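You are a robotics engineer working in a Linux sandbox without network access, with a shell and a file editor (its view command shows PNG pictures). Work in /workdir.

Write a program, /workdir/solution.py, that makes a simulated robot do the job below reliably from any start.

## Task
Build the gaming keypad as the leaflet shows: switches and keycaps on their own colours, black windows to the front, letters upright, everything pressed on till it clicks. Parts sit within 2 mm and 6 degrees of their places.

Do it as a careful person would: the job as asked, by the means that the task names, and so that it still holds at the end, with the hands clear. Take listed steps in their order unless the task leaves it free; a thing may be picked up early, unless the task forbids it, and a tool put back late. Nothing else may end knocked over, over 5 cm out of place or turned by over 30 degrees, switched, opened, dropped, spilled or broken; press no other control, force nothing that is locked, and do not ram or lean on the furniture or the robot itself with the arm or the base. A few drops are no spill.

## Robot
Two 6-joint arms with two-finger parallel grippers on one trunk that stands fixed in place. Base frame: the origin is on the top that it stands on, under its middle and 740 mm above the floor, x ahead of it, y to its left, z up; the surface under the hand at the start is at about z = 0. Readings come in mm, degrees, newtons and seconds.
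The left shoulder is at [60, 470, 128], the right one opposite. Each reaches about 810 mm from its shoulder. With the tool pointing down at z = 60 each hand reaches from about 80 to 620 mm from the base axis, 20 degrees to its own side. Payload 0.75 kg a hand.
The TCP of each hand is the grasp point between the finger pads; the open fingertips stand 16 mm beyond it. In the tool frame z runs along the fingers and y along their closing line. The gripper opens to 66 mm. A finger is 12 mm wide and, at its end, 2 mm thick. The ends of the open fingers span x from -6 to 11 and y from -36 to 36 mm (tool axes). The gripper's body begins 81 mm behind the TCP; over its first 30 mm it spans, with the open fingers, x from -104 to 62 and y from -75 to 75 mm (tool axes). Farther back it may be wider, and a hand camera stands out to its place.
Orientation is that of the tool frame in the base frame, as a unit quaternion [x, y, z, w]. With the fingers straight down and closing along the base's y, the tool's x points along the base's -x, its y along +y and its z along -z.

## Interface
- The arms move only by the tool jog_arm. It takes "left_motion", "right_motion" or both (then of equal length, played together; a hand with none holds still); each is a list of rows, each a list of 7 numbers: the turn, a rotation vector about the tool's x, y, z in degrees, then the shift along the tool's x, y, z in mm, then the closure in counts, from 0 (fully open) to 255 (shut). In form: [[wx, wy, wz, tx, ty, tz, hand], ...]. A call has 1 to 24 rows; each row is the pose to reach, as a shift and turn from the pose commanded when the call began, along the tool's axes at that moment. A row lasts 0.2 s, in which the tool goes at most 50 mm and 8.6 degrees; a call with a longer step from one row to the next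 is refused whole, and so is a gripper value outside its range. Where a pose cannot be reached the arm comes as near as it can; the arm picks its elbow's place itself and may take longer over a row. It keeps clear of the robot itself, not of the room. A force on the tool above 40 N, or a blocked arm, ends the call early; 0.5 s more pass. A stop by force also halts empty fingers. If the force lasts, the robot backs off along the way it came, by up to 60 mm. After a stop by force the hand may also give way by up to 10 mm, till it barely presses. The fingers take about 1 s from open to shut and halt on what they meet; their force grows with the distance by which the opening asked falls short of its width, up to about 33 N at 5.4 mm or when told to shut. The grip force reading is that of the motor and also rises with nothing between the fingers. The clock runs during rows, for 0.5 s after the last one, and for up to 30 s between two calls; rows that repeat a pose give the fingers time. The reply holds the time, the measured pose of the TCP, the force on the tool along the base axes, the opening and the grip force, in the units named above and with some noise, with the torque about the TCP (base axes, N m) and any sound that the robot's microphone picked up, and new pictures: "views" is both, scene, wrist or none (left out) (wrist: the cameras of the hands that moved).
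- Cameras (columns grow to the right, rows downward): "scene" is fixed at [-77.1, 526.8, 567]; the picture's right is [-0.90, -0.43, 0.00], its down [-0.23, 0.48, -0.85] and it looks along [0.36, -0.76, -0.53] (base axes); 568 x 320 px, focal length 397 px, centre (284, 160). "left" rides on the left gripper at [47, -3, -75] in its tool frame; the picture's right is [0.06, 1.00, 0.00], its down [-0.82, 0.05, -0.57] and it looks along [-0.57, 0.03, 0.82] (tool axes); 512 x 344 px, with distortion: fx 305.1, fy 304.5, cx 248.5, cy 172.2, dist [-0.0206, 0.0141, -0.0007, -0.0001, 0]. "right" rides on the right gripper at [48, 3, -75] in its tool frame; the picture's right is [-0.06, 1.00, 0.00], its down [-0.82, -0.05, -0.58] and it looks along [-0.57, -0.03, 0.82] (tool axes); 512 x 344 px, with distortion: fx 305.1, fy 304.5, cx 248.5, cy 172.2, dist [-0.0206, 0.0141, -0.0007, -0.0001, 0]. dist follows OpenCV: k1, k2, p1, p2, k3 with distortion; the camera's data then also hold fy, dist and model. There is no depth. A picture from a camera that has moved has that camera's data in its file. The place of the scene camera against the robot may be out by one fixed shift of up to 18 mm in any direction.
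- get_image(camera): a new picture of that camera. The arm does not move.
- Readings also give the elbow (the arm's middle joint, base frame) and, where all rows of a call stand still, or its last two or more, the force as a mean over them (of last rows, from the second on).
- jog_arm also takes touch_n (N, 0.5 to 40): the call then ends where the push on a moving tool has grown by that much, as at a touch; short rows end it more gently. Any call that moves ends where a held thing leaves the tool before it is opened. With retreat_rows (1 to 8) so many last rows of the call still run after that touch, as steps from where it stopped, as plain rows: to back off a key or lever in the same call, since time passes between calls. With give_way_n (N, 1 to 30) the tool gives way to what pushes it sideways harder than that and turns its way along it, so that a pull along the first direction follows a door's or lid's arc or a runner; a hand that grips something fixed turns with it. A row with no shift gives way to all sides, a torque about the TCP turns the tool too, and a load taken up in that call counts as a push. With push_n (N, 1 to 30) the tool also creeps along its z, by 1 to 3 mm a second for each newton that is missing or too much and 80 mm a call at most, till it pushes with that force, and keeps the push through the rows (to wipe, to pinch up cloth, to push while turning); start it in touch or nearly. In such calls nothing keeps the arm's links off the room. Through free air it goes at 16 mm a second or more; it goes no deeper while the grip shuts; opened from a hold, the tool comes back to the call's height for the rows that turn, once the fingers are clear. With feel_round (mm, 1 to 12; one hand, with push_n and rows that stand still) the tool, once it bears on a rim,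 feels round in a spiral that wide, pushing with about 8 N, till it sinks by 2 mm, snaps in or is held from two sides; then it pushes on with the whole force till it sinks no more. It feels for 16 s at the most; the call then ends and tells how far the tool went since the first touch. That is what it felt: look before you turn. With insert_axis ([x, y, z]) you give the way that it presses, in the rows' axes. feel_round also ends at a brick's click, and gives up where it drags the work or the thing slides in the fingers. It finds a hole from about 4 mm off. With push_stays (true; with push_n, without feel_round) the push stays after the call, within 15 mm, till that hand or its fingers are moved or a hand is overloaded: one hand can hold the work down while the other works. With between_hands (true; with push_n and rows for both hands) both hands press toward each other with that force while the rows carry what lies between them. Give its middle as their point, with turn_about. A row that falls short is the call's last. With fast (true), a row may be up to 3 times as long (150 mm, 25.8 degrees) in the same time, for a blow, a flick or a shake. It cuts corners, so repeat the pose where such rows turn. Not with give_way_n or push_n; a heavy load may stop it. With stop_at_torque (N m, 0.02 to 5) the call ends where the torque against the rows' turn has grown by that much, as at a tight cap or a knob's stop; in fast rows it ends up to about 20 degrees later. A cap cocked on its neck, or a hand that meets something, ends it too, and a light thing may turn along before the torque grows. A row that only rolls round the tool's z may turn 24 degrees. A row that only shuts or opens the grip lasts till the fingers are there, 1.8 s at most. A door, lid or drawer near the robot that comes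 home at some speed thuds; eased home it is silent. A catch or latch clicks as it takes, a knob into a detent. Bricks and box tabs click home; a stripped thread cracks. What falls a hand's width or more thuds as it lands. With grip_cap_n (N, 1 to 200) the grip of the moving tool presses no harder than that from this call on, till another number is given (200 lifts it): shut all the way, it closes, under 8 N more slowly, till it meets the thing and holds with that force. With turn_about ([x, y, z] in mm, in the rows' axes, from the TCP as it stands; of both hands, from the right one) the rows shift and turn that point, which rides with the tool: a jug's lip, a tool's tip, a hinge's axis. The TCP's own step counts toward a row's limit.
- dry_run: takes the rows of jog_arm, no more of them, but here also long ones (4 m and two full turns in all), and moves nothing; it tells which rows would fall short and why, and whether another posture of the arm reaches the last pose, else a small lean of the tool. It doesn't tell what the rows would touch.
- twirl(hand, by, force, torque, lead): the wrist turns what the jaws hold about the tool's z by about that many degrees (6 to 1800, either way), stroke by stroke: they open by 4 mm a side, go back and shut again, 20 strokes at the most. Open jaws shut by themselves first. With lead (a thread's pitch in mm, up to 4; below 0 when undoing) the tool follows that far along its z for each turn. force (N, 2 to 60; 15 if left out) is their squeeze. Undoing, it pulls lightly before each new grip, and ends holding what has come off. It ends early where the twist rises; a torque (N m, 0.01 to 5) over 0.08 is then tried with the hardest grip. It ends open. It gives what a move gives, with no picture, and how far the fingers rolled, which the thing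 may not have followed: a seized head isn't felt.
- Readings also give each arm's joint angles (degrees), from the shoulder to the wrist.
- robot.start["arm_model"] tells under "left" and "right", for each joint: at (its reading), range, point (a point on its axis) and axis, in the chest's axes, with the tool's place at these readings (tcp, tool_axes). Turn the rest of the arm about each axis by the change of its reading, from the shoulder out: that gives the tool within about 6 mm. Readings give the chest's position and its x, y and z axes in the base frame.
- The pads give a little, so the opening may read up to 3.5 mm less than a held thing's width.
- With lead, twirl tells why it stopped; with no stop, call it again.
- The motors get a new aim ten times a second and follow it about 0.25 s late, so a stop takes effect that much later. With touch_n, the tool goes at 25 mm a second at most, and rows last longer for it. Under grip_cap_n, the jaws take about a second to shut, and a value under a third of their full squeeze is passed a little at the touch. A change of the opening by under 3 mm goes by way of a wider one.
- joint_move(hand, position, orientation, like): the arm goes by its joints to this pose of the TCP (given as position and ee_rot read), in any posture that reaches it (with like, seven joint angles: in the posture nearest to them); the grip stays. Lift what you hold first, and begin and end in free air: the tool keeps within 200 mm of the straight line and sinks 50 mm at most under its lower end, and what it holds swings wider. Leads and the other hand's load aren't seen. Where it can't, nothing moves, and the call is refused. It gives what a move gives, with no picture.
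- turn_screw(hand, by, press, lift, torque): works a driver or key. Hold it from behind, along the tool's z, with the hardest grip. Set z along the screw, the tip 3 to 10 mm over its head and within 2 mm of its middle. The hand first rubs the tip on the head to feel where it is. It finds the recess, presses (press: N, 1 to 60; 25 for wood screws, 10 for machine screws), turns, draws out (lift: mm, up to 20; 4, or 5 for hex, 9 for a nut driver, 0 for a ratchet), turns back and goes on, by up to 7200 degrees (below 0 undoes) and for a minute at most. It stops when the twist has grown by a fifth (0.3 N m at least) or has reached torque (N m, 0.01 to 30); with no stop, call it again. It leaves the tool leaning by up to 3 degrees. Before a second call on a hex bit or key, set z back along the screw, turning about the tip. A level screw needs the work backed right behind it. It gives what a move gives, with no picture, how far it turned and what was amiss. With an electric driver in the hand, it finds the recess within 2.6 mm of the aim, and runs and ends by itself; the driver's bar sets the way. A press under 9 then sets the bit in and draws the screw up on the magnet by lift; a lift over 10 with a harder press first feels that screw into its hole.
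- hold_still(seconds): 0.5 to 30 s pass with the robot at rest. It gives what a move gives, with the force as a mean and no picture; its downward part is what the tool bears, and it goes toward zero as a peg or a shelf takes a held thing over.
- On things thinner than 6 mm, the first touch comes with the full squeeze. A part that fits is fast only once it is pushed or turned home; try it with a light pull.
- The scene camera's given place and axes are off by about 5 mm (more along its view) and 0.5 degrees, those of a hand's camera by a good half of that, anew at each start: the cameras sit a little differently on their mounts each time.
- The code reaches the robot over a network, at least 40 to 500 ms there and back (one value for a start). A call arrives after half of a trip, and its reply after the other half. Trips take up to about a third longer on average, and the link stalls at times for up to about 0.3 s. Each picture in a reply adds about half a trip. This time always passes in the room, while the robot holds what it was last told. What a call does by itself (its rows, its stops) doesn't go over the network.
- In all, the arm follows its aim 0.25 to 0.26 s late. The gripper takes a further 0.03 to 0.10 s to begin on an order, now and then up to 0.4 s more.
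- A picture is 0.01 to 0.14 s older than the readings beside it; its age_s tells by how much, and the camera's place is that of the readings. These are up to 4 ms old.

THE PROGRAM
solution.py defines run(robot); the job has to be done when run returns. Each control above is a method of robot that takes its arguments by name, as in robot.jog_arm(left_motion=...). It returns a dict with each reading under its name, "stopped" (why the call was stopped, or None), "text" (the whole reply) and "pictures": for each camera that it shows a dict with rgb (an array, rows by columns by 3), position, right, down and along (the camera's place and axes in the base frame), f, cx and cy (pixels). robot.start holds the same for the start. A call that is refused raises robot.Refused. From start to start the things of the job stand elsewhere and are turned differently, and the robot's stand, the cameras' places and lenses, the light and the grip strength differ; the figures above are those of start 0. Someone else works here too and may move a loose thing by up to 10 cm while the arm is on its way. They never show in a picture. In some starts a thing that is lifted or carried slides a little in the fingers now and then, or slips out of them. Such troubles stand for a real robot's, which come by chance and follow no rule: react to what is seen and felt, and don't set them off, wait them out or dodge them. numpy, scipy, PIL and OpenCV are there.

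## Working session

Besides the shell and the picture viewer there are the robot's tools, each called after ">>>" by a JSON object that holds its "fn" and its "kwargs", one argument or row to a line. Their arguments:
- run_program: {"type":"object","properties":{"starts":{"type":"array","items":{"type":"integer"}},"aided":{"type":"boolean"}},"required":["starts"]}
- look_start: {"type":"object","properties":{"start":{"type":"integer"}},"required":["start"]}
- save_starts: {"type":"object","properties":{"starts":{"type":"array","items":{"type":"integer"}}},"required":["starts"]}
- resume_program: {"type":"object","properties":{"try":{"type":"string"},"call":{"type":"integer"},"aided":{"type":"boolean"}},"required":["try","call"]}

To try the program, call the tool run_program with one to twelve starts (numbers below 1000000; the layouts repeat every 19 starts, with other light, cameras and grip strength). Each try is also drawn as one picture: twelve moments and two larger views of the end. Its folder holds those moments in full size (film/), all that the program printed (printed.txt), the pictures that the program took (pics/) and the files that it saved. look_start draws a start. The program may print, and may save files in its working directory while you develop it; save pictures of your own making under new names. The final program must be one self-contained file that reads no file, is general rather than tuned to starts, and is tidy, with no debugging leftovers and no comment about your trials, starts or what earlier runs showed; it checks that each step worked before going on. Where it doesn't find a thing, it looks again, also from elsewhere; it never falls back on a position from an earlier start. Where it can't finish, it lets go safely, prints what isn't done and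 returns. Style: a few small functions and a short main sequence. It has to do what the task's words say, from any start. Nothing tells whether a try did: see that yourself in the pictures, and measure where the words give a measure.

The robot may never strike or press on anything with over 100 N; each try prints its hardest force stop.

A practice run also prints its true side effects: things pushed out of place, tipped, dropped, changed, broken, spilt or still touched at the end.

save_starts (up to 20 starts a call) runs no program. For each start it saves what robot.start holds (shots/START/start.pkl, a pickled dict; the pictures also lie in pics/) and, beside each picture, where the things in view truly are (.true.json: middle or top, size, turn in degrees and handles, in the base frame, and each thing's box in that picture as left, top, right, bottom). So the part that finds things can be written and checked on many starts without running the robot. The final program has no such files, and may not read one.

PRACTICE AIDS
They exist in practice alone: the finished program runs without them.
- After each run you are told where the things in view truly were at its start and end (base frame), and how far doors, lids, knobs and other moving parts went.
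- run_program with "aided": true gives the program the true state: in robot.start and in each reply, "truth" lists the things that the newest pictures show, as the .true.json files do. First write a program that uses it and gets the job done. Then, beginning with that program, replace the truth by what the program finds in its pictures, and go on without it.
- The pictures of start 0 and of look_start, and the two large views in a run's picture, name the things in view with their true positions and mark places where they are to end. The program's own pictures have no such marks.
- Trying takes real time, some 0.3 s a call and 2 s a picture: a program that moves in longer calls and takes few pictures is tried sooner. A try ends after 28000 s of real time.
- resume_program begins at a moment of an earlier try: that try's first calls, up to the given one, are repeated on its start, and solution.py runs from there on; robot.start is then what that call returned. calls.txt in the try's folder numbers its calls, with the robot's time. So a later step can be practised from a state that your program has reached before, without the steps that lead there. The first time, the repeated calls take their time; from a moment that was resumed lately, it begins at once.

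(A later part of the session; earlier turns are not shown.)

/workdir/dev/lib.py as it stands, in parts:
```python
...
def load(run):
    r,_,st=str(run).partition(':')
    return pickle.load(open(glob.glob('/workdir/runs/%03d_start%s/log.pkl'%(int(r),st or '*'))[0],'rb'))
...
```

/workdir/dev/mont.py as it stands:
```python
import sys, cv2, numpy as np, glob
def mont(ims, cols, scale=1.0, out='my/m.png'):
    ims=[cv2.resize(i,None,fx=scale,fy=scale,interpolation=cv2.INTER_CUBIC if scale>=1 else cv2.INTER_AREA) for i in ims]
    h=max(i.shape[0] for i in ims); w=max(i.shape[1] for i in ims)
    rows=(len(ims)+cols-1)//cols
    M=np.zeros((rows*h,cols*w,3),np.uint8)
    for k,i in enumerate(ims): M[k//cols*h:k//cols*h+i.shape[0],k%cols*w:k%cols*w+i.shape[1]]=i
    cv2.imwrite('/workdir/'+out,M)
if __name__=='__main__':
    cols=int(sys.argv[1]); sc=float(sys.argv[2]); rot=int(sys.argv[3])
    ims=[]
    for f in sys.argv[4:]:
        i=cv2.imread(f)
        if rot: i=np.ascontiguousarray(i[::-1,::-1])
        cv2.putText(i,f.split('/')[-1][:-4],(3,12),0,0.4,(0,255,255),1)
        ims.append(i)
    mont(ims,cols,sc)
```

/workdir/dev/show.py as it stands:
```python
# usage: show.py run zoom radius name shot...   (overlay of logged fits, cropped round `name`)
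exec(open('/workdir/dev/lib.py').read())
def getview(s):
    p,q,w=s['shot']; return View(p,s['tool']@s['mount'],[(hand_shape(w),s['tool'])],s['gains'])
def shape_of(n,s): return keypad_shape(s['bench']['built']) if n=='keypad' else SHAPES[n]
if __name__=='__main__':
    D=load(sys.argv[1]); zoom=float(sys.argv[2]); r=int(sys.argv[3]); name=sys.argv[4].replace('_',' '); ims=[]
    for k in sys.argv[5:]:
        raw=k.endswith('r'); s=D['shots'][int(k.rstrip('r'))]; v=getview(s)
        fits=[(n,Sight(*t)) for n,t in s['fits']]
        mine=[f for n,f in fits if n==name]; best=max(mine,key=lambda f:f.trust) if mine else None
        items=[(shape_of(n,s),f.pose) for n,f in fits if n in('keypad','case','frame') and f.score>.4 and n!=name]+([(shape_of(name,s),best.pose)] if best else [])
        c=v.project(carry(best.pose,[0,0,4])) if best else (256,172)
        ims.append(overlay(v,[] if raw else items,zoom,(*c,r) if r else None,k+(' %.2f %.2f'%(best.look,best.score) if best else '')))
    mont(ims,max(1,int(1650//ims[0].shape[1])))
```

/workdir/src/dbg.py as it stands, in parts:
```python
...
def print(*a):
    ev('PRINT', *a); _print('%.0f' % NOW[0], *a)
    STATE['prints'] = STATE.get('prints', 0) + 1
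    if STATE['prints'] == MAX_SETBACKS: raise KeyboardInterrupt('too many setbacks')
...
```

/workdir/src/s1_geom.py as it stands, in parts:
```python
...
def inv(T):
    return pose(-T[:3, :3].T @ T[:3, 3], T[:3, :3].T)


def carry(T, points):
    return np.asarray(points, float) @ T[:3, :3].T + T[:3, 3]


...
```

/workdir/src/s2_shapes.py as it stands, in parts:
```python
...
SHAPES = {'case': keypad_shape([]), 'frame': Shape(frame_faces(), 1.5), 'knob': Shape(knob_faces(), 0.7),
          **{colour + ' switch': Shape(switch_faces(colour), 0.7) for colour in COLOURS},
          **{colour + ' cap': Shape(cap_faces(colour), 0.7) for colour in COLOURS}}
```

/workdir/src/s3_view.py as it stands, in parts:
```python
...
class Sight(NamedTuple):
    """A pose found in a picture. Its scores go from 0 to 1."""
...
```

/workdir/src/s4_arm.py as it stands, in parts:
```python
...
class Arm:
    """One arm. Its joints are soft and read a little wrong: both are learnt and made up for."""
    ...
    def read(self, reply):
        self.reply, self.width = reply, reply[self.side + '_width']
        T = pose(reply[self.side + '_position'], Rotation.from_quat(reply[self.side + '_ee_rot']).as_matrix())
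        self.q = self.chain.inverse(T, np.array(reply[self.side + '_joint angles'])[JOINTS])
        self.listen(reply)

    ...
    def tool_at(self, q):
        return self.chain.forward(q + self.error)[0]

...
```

View /workdir/my/m.png

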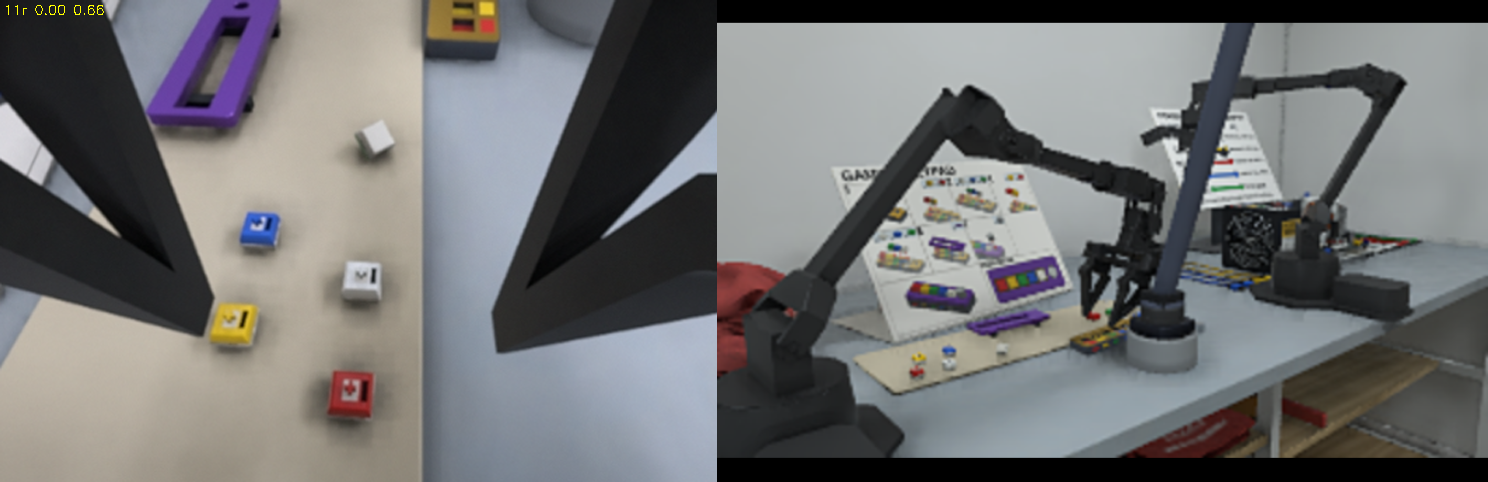

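```bash
cd /workdir; sed -n '/===== knob/,$p' runs/020_start124/events.txt | grep 'find_knob\|grasp\|shelf\|#\|took' | cut -c1-100 | awk '{k=$2 $3 $4 $5; if (k!=p) print; p=k}' | head -48; cat > dev/t23.py <<'E'
exec(open('dev/lib.py').read())
D=load('20:125'); s=D['shots'][10]
class R: start=D['start']
a=Arm(R,'left'); L=[l for l in D['log'] if 88<l['r']['t']<104]
for l in L: print(l['r']['t'],l['q'].round(),l['r']['left_position'])
held=inv(s['tool'])@Sight(*s['fits'][-1][1]).pose
for l,m in zip(L,L[1:]): print([carry(a.tool_at(q)@held,SHAPES['case'].corners)[:,2].min().round() for q in np.linspace(l['q'],m['q'],7)])
E
python3 dev/t23.py | sed 's/np.float64//g'
```

```text
 930.0 #90 call 410 left [228.0 58.2 149.5 y-0.3 t0.4] w 66.0
 940.3 #91 call 413 left [347.4 57.1 155.7 y179.8 t0.4] w 66.0
 940.3     find_knob knob [380.3 -66.1 8.5 y92.9 t89.0] trust 0.99 score 0.74
 940.3 grasp knob right [364.2 -69.4 17.8 y178.7 t33.2] cost 160 open 32
 956.5 #92 call 416 right [347.1 -76.8 47.1 y178.5 t33.1] w 66.0
 956.5     find_knob knob [381.4 -66.5 13.7 y86.1 t93.0] trust 0.80 score 0.64
 956.5     find_knob knob [382.7 -59.3 8.0 y87.4 t91.5] trust 1.11 score 0.75
 956.5 grasp knob right [366.5 -58.5 17.3 y177.3 t30.0] cost 120 open 38
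 968.1 #93 call 420 right [364.7 -57.1 17.8 y177.2 t29.9] w 37.9
 970.1 #94 call 422 right [366.0 -57.9 18.0 y177.1 t29.9] w 18.7
 972.7     took [-13.5   1.8  -4.6  -0.  -61.7   0.4]
 972.7 shelf knob [320.0 -87.5 9.3 y-91.5 t19.7]
 991.7 grasp knob right [318.9 -96.3 30.4 y-91.6 t19.9] cost -6 open 38
 998.5 #95 call 432 right [325.6 -114.7 54.9 y-91.4 t20.9] w 65.9
 998.5     find_knob knob [318.5 -84.1 29.4 y174.2 t179.1] trust 1.09 score 0.76
 998.5 grasp knob right [316.8 -92.9 31.6 y-100.2 t30.0] cost 116 open 38
1010.0 #96 call 436 right [316.9 -94.3 30.7 y-100.3 t30.1] w 37.9
1019.2 #97 call 440 right [315.8 -90.2 28.8 y-100.5 t30.3] w 18.8
1021.8     took [ -11.    -0.   -21.6   -0.  -150.    -0.1]
1021.8 shelf knob [315.2 -83.1 19.6 y-91.2 t108.0]
1033.3 grasp knob right [310.2 -95.9 29.2 y-90.8 t30.0] cost 126 open 38
1039.5 #98 call 449 right [312.7 -120.2 49.2 y-90.5 t30.1] w 65.8
1039.5     find_knob knob [298.6 -92.3 15.8 y87.7 t89.8] trust 1.02 score 0.69
1039.5     find_knob knob [298.5 -92.3 15.7 y87.9 t90.7] trust 1.02 score 0.69
1039.5 grasp knob right [310.0 -92.7 28.2 y-2.3 t5.0] cost 170 open 38
1047.1 #99 call 452 right [313.6 -92.5 58.5 y-1.6 t4.8] w 65.8
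1047.1     find_knob knob [307.6 -100.3 12.5 y-2.8 t92.6] trust 1.15 score 0.73
1047.1     find_knob knob [305.1 -100.4 19.3 y-2.1 t92.3] trust 1.11 score 0.70
1047.1 grasp knob right [308.4 -84.1 21.7 y87.2 t30.0] cost 126 open 38
1053.2 #100 call 454 right [308.7 -67.5 48.7 y87.4 t30.2] w 65.8
1053.2     find_knob knob [307.2 -100.5 16.1 y-3.4 t92.9] trust 1.31 score 0.83
1053.2     find_knob knob [307.2 -100.4 16.2 y-3.6 t93.0] trust 1.30 score 0.82
1053.2 grasp knob right [308.1 -84.3 25.3 y87.0 t30.0] cost 113 open 38
1062.5 #101 call 458 right [309.3 -84.9 25.7 y86.8 t29.8] w 37.9
1070.7 #102 call 462 right [307.3 -83.8 25.0 y86.4 t30.6] w 18.2
1073.2     took [12.9  0.1 -5.5 -0.9 62.7 -1.3]
1073.2 shelf knob [304.9 -102.6 9.5 y-90.9 t20.7]
1087.0 grasp knob right [306.9 -91.8 27.6 y87.4 t20.2] cost -6 open 38
1094.8 #103 call 471 right [306.1 -80.4 57.2 y87.3 t20.4] w 65.8
1094.8     find_knob knob [309.9 -105.8 30.8 y147.4 t179.8] trust 1.29 score 0.84
1094.8 grasp knob right [309.7 -112.0 35.7 y87.8 t42.0] cost 125 open 38
1103.3 #104 call 474 right [310.3 -134.6 61.4 y87.5 t42.1] w 65.8
1103.3     find_knob knob [309.8 -87.7 6.0 y20.3 t90.5] trust 0.74 score 0.45
1103.3     find_knob knob [306.1 -111.0 24.1 y173.0 t179.8] trust 1.17 score 0.76
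1103.3     find_knob knob [311.3 -97.4 10.6 y87.0 t90.8] trust 0.82 score 0.52
1103.3 grasp knob right [305.7 -117.3 28.6 y86.6 t42.0] cost 115 open 38
1113.2 #105 call 478 right [305.3 -117.2 29.9 y86.3 t42.1] w 37.9
1118.5 #106 call 481 right [306.5 -111.8 26.2 y85.6 t41.8] w 18.4
89.0 [ 88. -10. 151.   3.  14. 169.] [66.5, 191.0, 20.1]
90.9 [ 88. -10. 151.   2.  15. 169.] [65.3, 190.2, 20.4]
92.8 [ 88. -15. 149.   1.  22. 170.] [66.6, 196.0, 40.1]
99.1 [ 80.  39.  66.  -3. 100.   0.] [149.9, 36.4, 64.1]
101.0 [86. 43. 64. -3. 99. -7.] [101.7, 25.7, 40.6]
102.0 [86. 43. 64. -3. 99. -7.] [101.4, 25.7, 38.6]
103.4 [ 86.  43.  62.  -3. 103.  -7.] [102.3, 28.8, 49.9]
[(-3.0), (-3.0), (-3.0), (-3.0), (-3.0), (-3.0), (-3.0)]
[(-3.0), (0.0), (3.0), (6.0), (10.0), (13.0), (16.0)]
[(16.0), (16.0), (17.0), (21.0), (24.0), (30.0), (40.0)]
[(40.0), (36.0), (33.0), (29.0), (25.0), (21.0), (17.0)]
[(17.0), (17.0), (16.0), (16.0), (16.0), (15.0), (15.0)]
[(15.0), (16.0), (18.0), (19.0), (20.0), (22.0), (23.0)]
```

```bash
cd /workdir; python3 dev/show.py 20:124 1.6 50 knob 91r 92r 95r 98r 98 99r 100r 103r 104r 107r 108r
```

```text
(no output)
```

View /workdir/my/m.png

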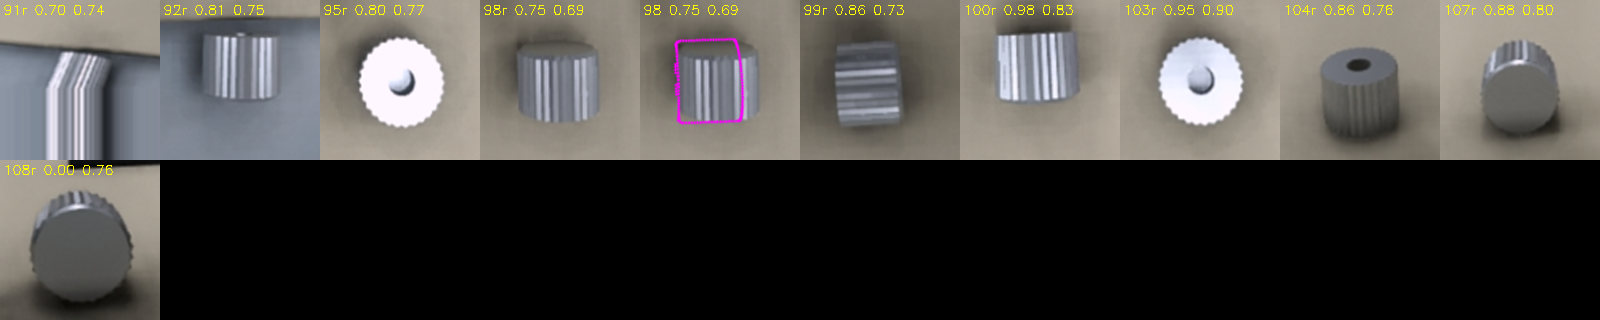

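```bash
cd /workdir; wc -l src/*; cat src/s0_head.py src/s1_geom.py src/s2_shapes.py
```

```text
   94 src/dbg.py
   16 src/s0_head.py
   69 src/s1_geom.py
  182 src/s2_shapes.py
  252 src/s3_view.py
  238 src/s4_arm.py
  270 src/s5_find.py
  162 src/s6_plan.py
  235 src/s7_act.py
   20 src/x5.py
   25 src/x6.py
 1563 total
"""Builds the gaming keypad: switches, keycaps, top frame and volume knob, in the leaflet's order.

Poses are 4 x 4 matrices in the base frame (mm, degrees). A part's own axes have x along the
row of keys (red to knob), y to the back and z up.
"""
from functools import cached_property
from itertools import islice, product
from typing import NamedTuple

import cv2
import numpy as np
from scipy.optimize import least_squares
from scipy.spatial import cKDTree
from scipy.spatial.transform import Rotation


# ---------------------------------------------------------------- poses

def turn(vector):
    return cv2.Rodrigues(np.radians(np.asarray(vector, float)))[0]


def turn_of(R):
    return np.degrees(cv2.Rodrigues(R)[0].ravel())


def pose(place=(0, 0, 0), R=np.eye(3)):
    T = np.eye(4)
    T[:3, :3], T[:3, 3] = R, place
    return T


def level(x, y, z, yaw=0):
    return pose([x, y, z], turn([0, 0, yaw]))


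def inv(T):
    return pose(-T[:3, :3].T @ T[:3, 3], T[:3, :3].T)


def carry(T, points):
    return np.asarray(points, float) @ T[:3, :3].T + T[:3, 3]


def moved(T, step):
    """T shifted by step[:3] and turned about its own origin by step[3:], both in base axes."""
    return pose(T[:3, 3] + step[:3], turn(step[3:]) @ T[:3, :3])


def offset(A, B):
    """The step that takes B to A."""
    return np.concatenate([A[:3, 3] - B[:3, 3], turn_of(A[:3, :3] @ B[:3, :3].T)])


def raised(T, height):
    return pose([0, 0, height]) @ T


def yaw_of(T):
    return np.degrees(np.arctan2(T[1, 0] - T[0, 1], T[0, 0] + T[1, 1]))


def tilt_of(T):
    return np.degrees(np.arccos(np.clip(T[2, 2], -1, 1)))


def levelled(T):
    return level(*T[:3, 3], yaw_of(T))


def apart(A, B):
    return np.linalg.norm(A[:2, 3] - B[:2, 3])


def wrapped(angle):
    return (angle + 180) % 360 - 180


def ramp(x, low, high):
    return np.clip((x - low) / (high - low), 0, 1)


DOWN = pose(R=np.diag([-1.0, 1.0, -1.0]))


# ---------------------------------------------------------------- the kit

COLOURS = ['red', 'yellow', 'green', 'blue', 'white']
HUES = {'red': 0, 'yellow': 50, 'gold': 43, 'green': 132, 'blue': 222, 'purple': 272}
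PAINTS = {'any': (0, 0, 0), 'black': (40, 40, 40), 'white': (215, 215, 220), 'grey': (175, 175, 185), 'dark': (60, 60, 60),
          'red': (190, 42, 40), 'yellow': (225, 190, 35), 'gold': (200, 160, 60), 'green': (42, 150, 65),
          'blue': (42, 88, 200), 'purple': (115, 55, 175)}
TONES = list(PAINTS)
KEY_X = {colour: -50.1 + 19.05 * k for k, colour in enumerate(COLOURS)}
SHAFT_X = 50.0
CASE = np.array([131.2, 46.6])
BOARD = np.array([480.0, 160.0])
LETTERS = {
    'red': [[(-1.4, 4.3), (-3, 3.2), (-3.5, 2), (-3.5, -0.2), (-2.5, -1.8), (-0.8, -2.6), (0.5, -4.2), (2.5, -4.2),
             (2.7, -3.5), (1.4, -3), (1.2, -2.5), (2.2, -1.9), (3.2, -0.6), (3.4, 1.5), (3, 3), (1.9, 4), (0.3, 4.5)],
            [(-1.7, 2.2), (-1.8, 0.1), (-1.3, -0.8), (0, -1.3), (1.4, -0.5), (1.7, 1.5), (1, 2.8), (-0.6, 3.2)]],
    'yellow': [[(-4.4, 3.1), (-2.7, -3.3), (-1.4, -3.3), (0, 1.4), (1.4, -3.3), (2.7, -3.3), (4.4, 3.1), (3.2, 3.1),
                (2.1, -1.8), (0.7, 3.1), (-0.7, 3.1), (-2.1, -1.8), (-3.2, 3.1)]],
    'green': [[(-3.6, -4.3), (3.5, -4.3), (3.5, -2.8), (-1.7, -2.8), (-1.7, -0.6), (2.8, -0.6), (2.8, 0.85),
               (-1.7, 0.85), (-1.7, 3), (3.2, 3), (3.2, 4.4), (-3.6, 4.4)]],
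    'blue': [[(-3.9, 4.3), (-3.9, -4.4), (-2.1, -4.4), (-2.1, -1.2), (0, -1.2), (2, -4.4), (3.9, -4.4), (1.9, -0.8),
              (3.6, 1), (3.2, 3.2), (1.3, 4.3)],
             [(-2.1, 0.4), (0.6, 0.4), (1.7, 1.1), (1.7, 2), (1.1, 2.7), (-2.1, 2.9)]],
    'white': [[(3, 4.1), (-3, 4.1), (-3, -4.1), (-1.5, -4.1), (-1.5, -1), (2.9, -1), (2.9, 0.15), (-1.5, 0.15),
               (-1.5, 3), (3, 3)]],
}


class Kind(NamedTuple):
    """How a kind of part is held and seated. Heights are in the part's own axes."""
    width: float    # between the pads
    middle: float   # height of the point that is gripped
    tip: float      # height of the fingertips
    seat: float     # height over the plate when it is home
    clear: float    # height over its seat at which it touches nothing


KINDS = {'case': Kind(46.6, -5, -8.5, 0, 0), 'switch': Kind(15.2, 3.5, 2.3, 0, 8), 'cap': Kind(18, 4.6, 1.5, 7.4, 8),
         'frame': Kind(47.8, 4, 1.8, 0, 20), 'knob': Kind(19.6, 7.3, 4, 8.2, 12)}
ORDER = [f'{colour} {kind}' for kind in ('switch', 'cap') for colour in COLOURS] + ['frame', 'knob']


def kind_of(name):
    return KINDS[name.split()[-1]]


def seat_of(name):
    """A part's place in the axes of the case."""
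    return pose([{**KEY_X, 'frame': 0, 'knob': SHAFT_X}[name.split()[0]], 0, kind_of(name).seat])


def box(width, depth, x=0, y=0, radius=0):
    corners = []
    for k, (sx, sy) in enumerate([(1, 1), (-1, 1), (-1, -1), (1, -1)]):
        for a in np.radians(90 * k + np.array([0, 30, 60, 90] if radius else [0])):
            corners.append([x + sx * (width / 2 - radius) + radius * np.cos(a),
                            y + sy * (depth / 2 - radius) + radius * np.sin(a)])
    return np.array(corners)


def disc(diameter, x=0, sides=12):
    a = np.arange(sides) * 2 * np.pi / sides
    return np.c_[x + diameter / 2 * np.cos(a), diameter / 2 * np.sin(a)]


def at_height(outline, z):
    return np.c_[outline, np.full(len(outline), z)]


def solid(low, z0, high, z1, tone, top=None):
    """The faces of a prism or frustum, the top one last, each as (corners, tone, middle of the solid)."""
    a, b = at_height(low, z0), at_height(high, z1)
    middle = np.r_[low.mean(0), (z0 + z1) / 2]
    sides = [(np.array([a[k - 1], a[k], b[k], b[k - 1]]), tone, middle) for k in range(len(a))]
    return sides + [(a[::-1], tone, middle), (b, top or tone, middle)]


def block(outline, z0, z1, tone, top=None):
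    return solid(outline, z0, outline, z1, tone, top)


def marked(faces, z, marks):
    """Faces with marks (outline, tone) painted on the last solid, at height z."""
    return faces + [(at_height(np.array(outline, float), z), tone, faces[-1][2]) for outline, tone in marks]


def cross(span, bar):
    arm = np.array([[span, -bar], [span, bar], [bar, bar]]) / 2
    return np.vstack([arm @ turn([0, 0, 90 * k])[:2, :2].T for k in range(4)])


def case_faces():
    """The origin lies on top of the plate."""
    faces = marked(block(box(*CASE, radius=5), -16.5, 0, 'dark', 'gold'), 0,
                   [mark for colour, x in KEY_X.items()
                    for mark in ((box(14.4, 14.4, x), 'any'), (box(14, 9, x, -15.55), colour))])
    faces += [(np.insert(box(10.1, 5.2, x, -7.6), 1, -24, axis=1), colour, faces[0][2]) for colour, x in KEY_X.items()]
    return faces + block(disc(9.1, SHAFT_X), 0, 6, 'grey') + block(disc(6, SHAFT_X), 6, 17.2, 'grey')


def switch_faces(colour):
    """The origin lies under the flange, which comes to rest on the plate."""
    housing = marked(solid(box(15.1, 15.1), 1.2, box(12.55, 11.7), 6.9, colour), 6.9,
                     [(box(7, 5.35), 'grey'), (box(7, 2.05, 0, -4.8), 'black')])
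    return (solid(box(12.6, 12.6), -4.7, box(13.5, 13.5), 0, 'white') + block(box(15.1, 15.1), 0, 1.2, 'white')
            + housing + block(cross(3.85, 1.2), 6.9, 10.7, colour))


def cap_faces(colour):
    ink = 'black' if colour in ('yellow', 'white') else 'white'
    faces = marked(solid(box(18, 18), 0, box(15.4, 15.4), 9.2, colour), 10, zip(LETTERS[colour], (ink, colour)))
    return marked(faces, 0, [(cross(3.9, 1)[::-1], 'black')])


def frame_faces():
    outer, window = box(131.7, 47.8, radius=4), box(95.9, 19.3, -12.1)
    ring = np.vstack([outer, outer[:1], window[:1], window[::-1]])
    return marked(block(ring, 0, 7.5, 'purple'), 7.5, [(disc(10.6, SHAFT_X), 'any')])


def knob_faces():
    body = block(disc(19.6, sides=24), 0, 13.8, 'grey')[:-1]
    top = solid(disc(19.6, sides=24), 13.8, disc(18.4, sides=24), 14.6, 'grey', 'white')
    return marked(body + top, 0, [(disc(6)[::-1], 'dark')])


def finger_faces(width, whole):
    """The fingers as a hand's camera sees them: their ends, or (whole) all that they hide."""
    outline = np.array([[8.5, 0.5, 16.8], [-1.15, -0.1, 15.2], [-13.7, 3.26, -20.6], [15.9, 17.3, -20.6]])
    if whole:
        outline = np.vstack([outline[:2], [[-27.5, 6.96, -60], [-30, 120, -60], [20, 120, -40], [18.1, 22.3, -31.8]]])
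    return [(((outline + [0, width / 2, 0]) * [1, side, 1])[::side], 'black', np.zeros(3)) for side in (1, -1)]


class Shape:
    """Flat faces, with points spaced along their edges."""

    def __init__(self, faces, spacing=1.0):
        self.faces, outlines = faces, [face[0] for face in faces]
        self.corners = np.vstack(outlines)
        self.middle = (self.corners.min(0) + self.corners.max(0)) / 2
        ends = np.cumsum([0] + [len(outline) for outline in outlines])
        self.spans = list(map(slice, ends, ends[1:]))
        self.tones = np.array([TONES.index(face[1]) for face in faces])
        self.middles = np.array([face[2] for face in faces])
        self.anchors = np.array([outline[0] for outline in outlines])
        following = np.vstack([np.roll(outline, -1, 0) for outline in outlines])
        self.normals = np.add.reduceat(np.cross(self.corners, following), ends[:-1])
        self.normals /= np.linalg.norm(self.normals, axis=1)[:, None]
        edges = following - self.corners
        lengths = np.linalg.norm(edges, axis=1)
        counts = np.round(lengths / spacing).astype(int)
        k = np.repeat(np.arange(len(edges)), counts)
        share = np.concatenate([(np.arange(n) + 0.5) / n for n in counts if n])
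        self.points = self.corners[k] + edges[k] * share[:, None]
        self.tangents = edges[k] / lengths[k, None]
        self.owners = np.searchsorted(ends[1:], k, side='right')

    def facing(self, eye):
        return ((eye - self.anchors) * self.normals).sum(1) > 0


def keypad_shape(parts):
    """The case with these parts on it."""
    faces = case_faces()
    for name in parts:
        seat = seat_of(name)
        faces += [(carry(seat, corners), tone, carry(seat, middle)) for corners, tone, middle in SHAPES[name].faces]
    return Shape(faces, 1.2)


def hand_shape(width):
    shape = Shape(finger_faces(width, True), 20)
    shape.normals[:], shape.anchors[:] = [0, 0, -1], 0
    return shape


SHAPES = {'case': keypad_shape([]), 'frame': Shape(frame_faces(), 1.5), 'knob': Shape(knob_faces(), 0.7),
          **{colour + ' switch': Shape(switch_faces(colour), 0.7) for colour in COLOURS},
          **{colour + ' cap': Shape(cap_faces(colour), 0.7) for colour in COLOURS}}
```

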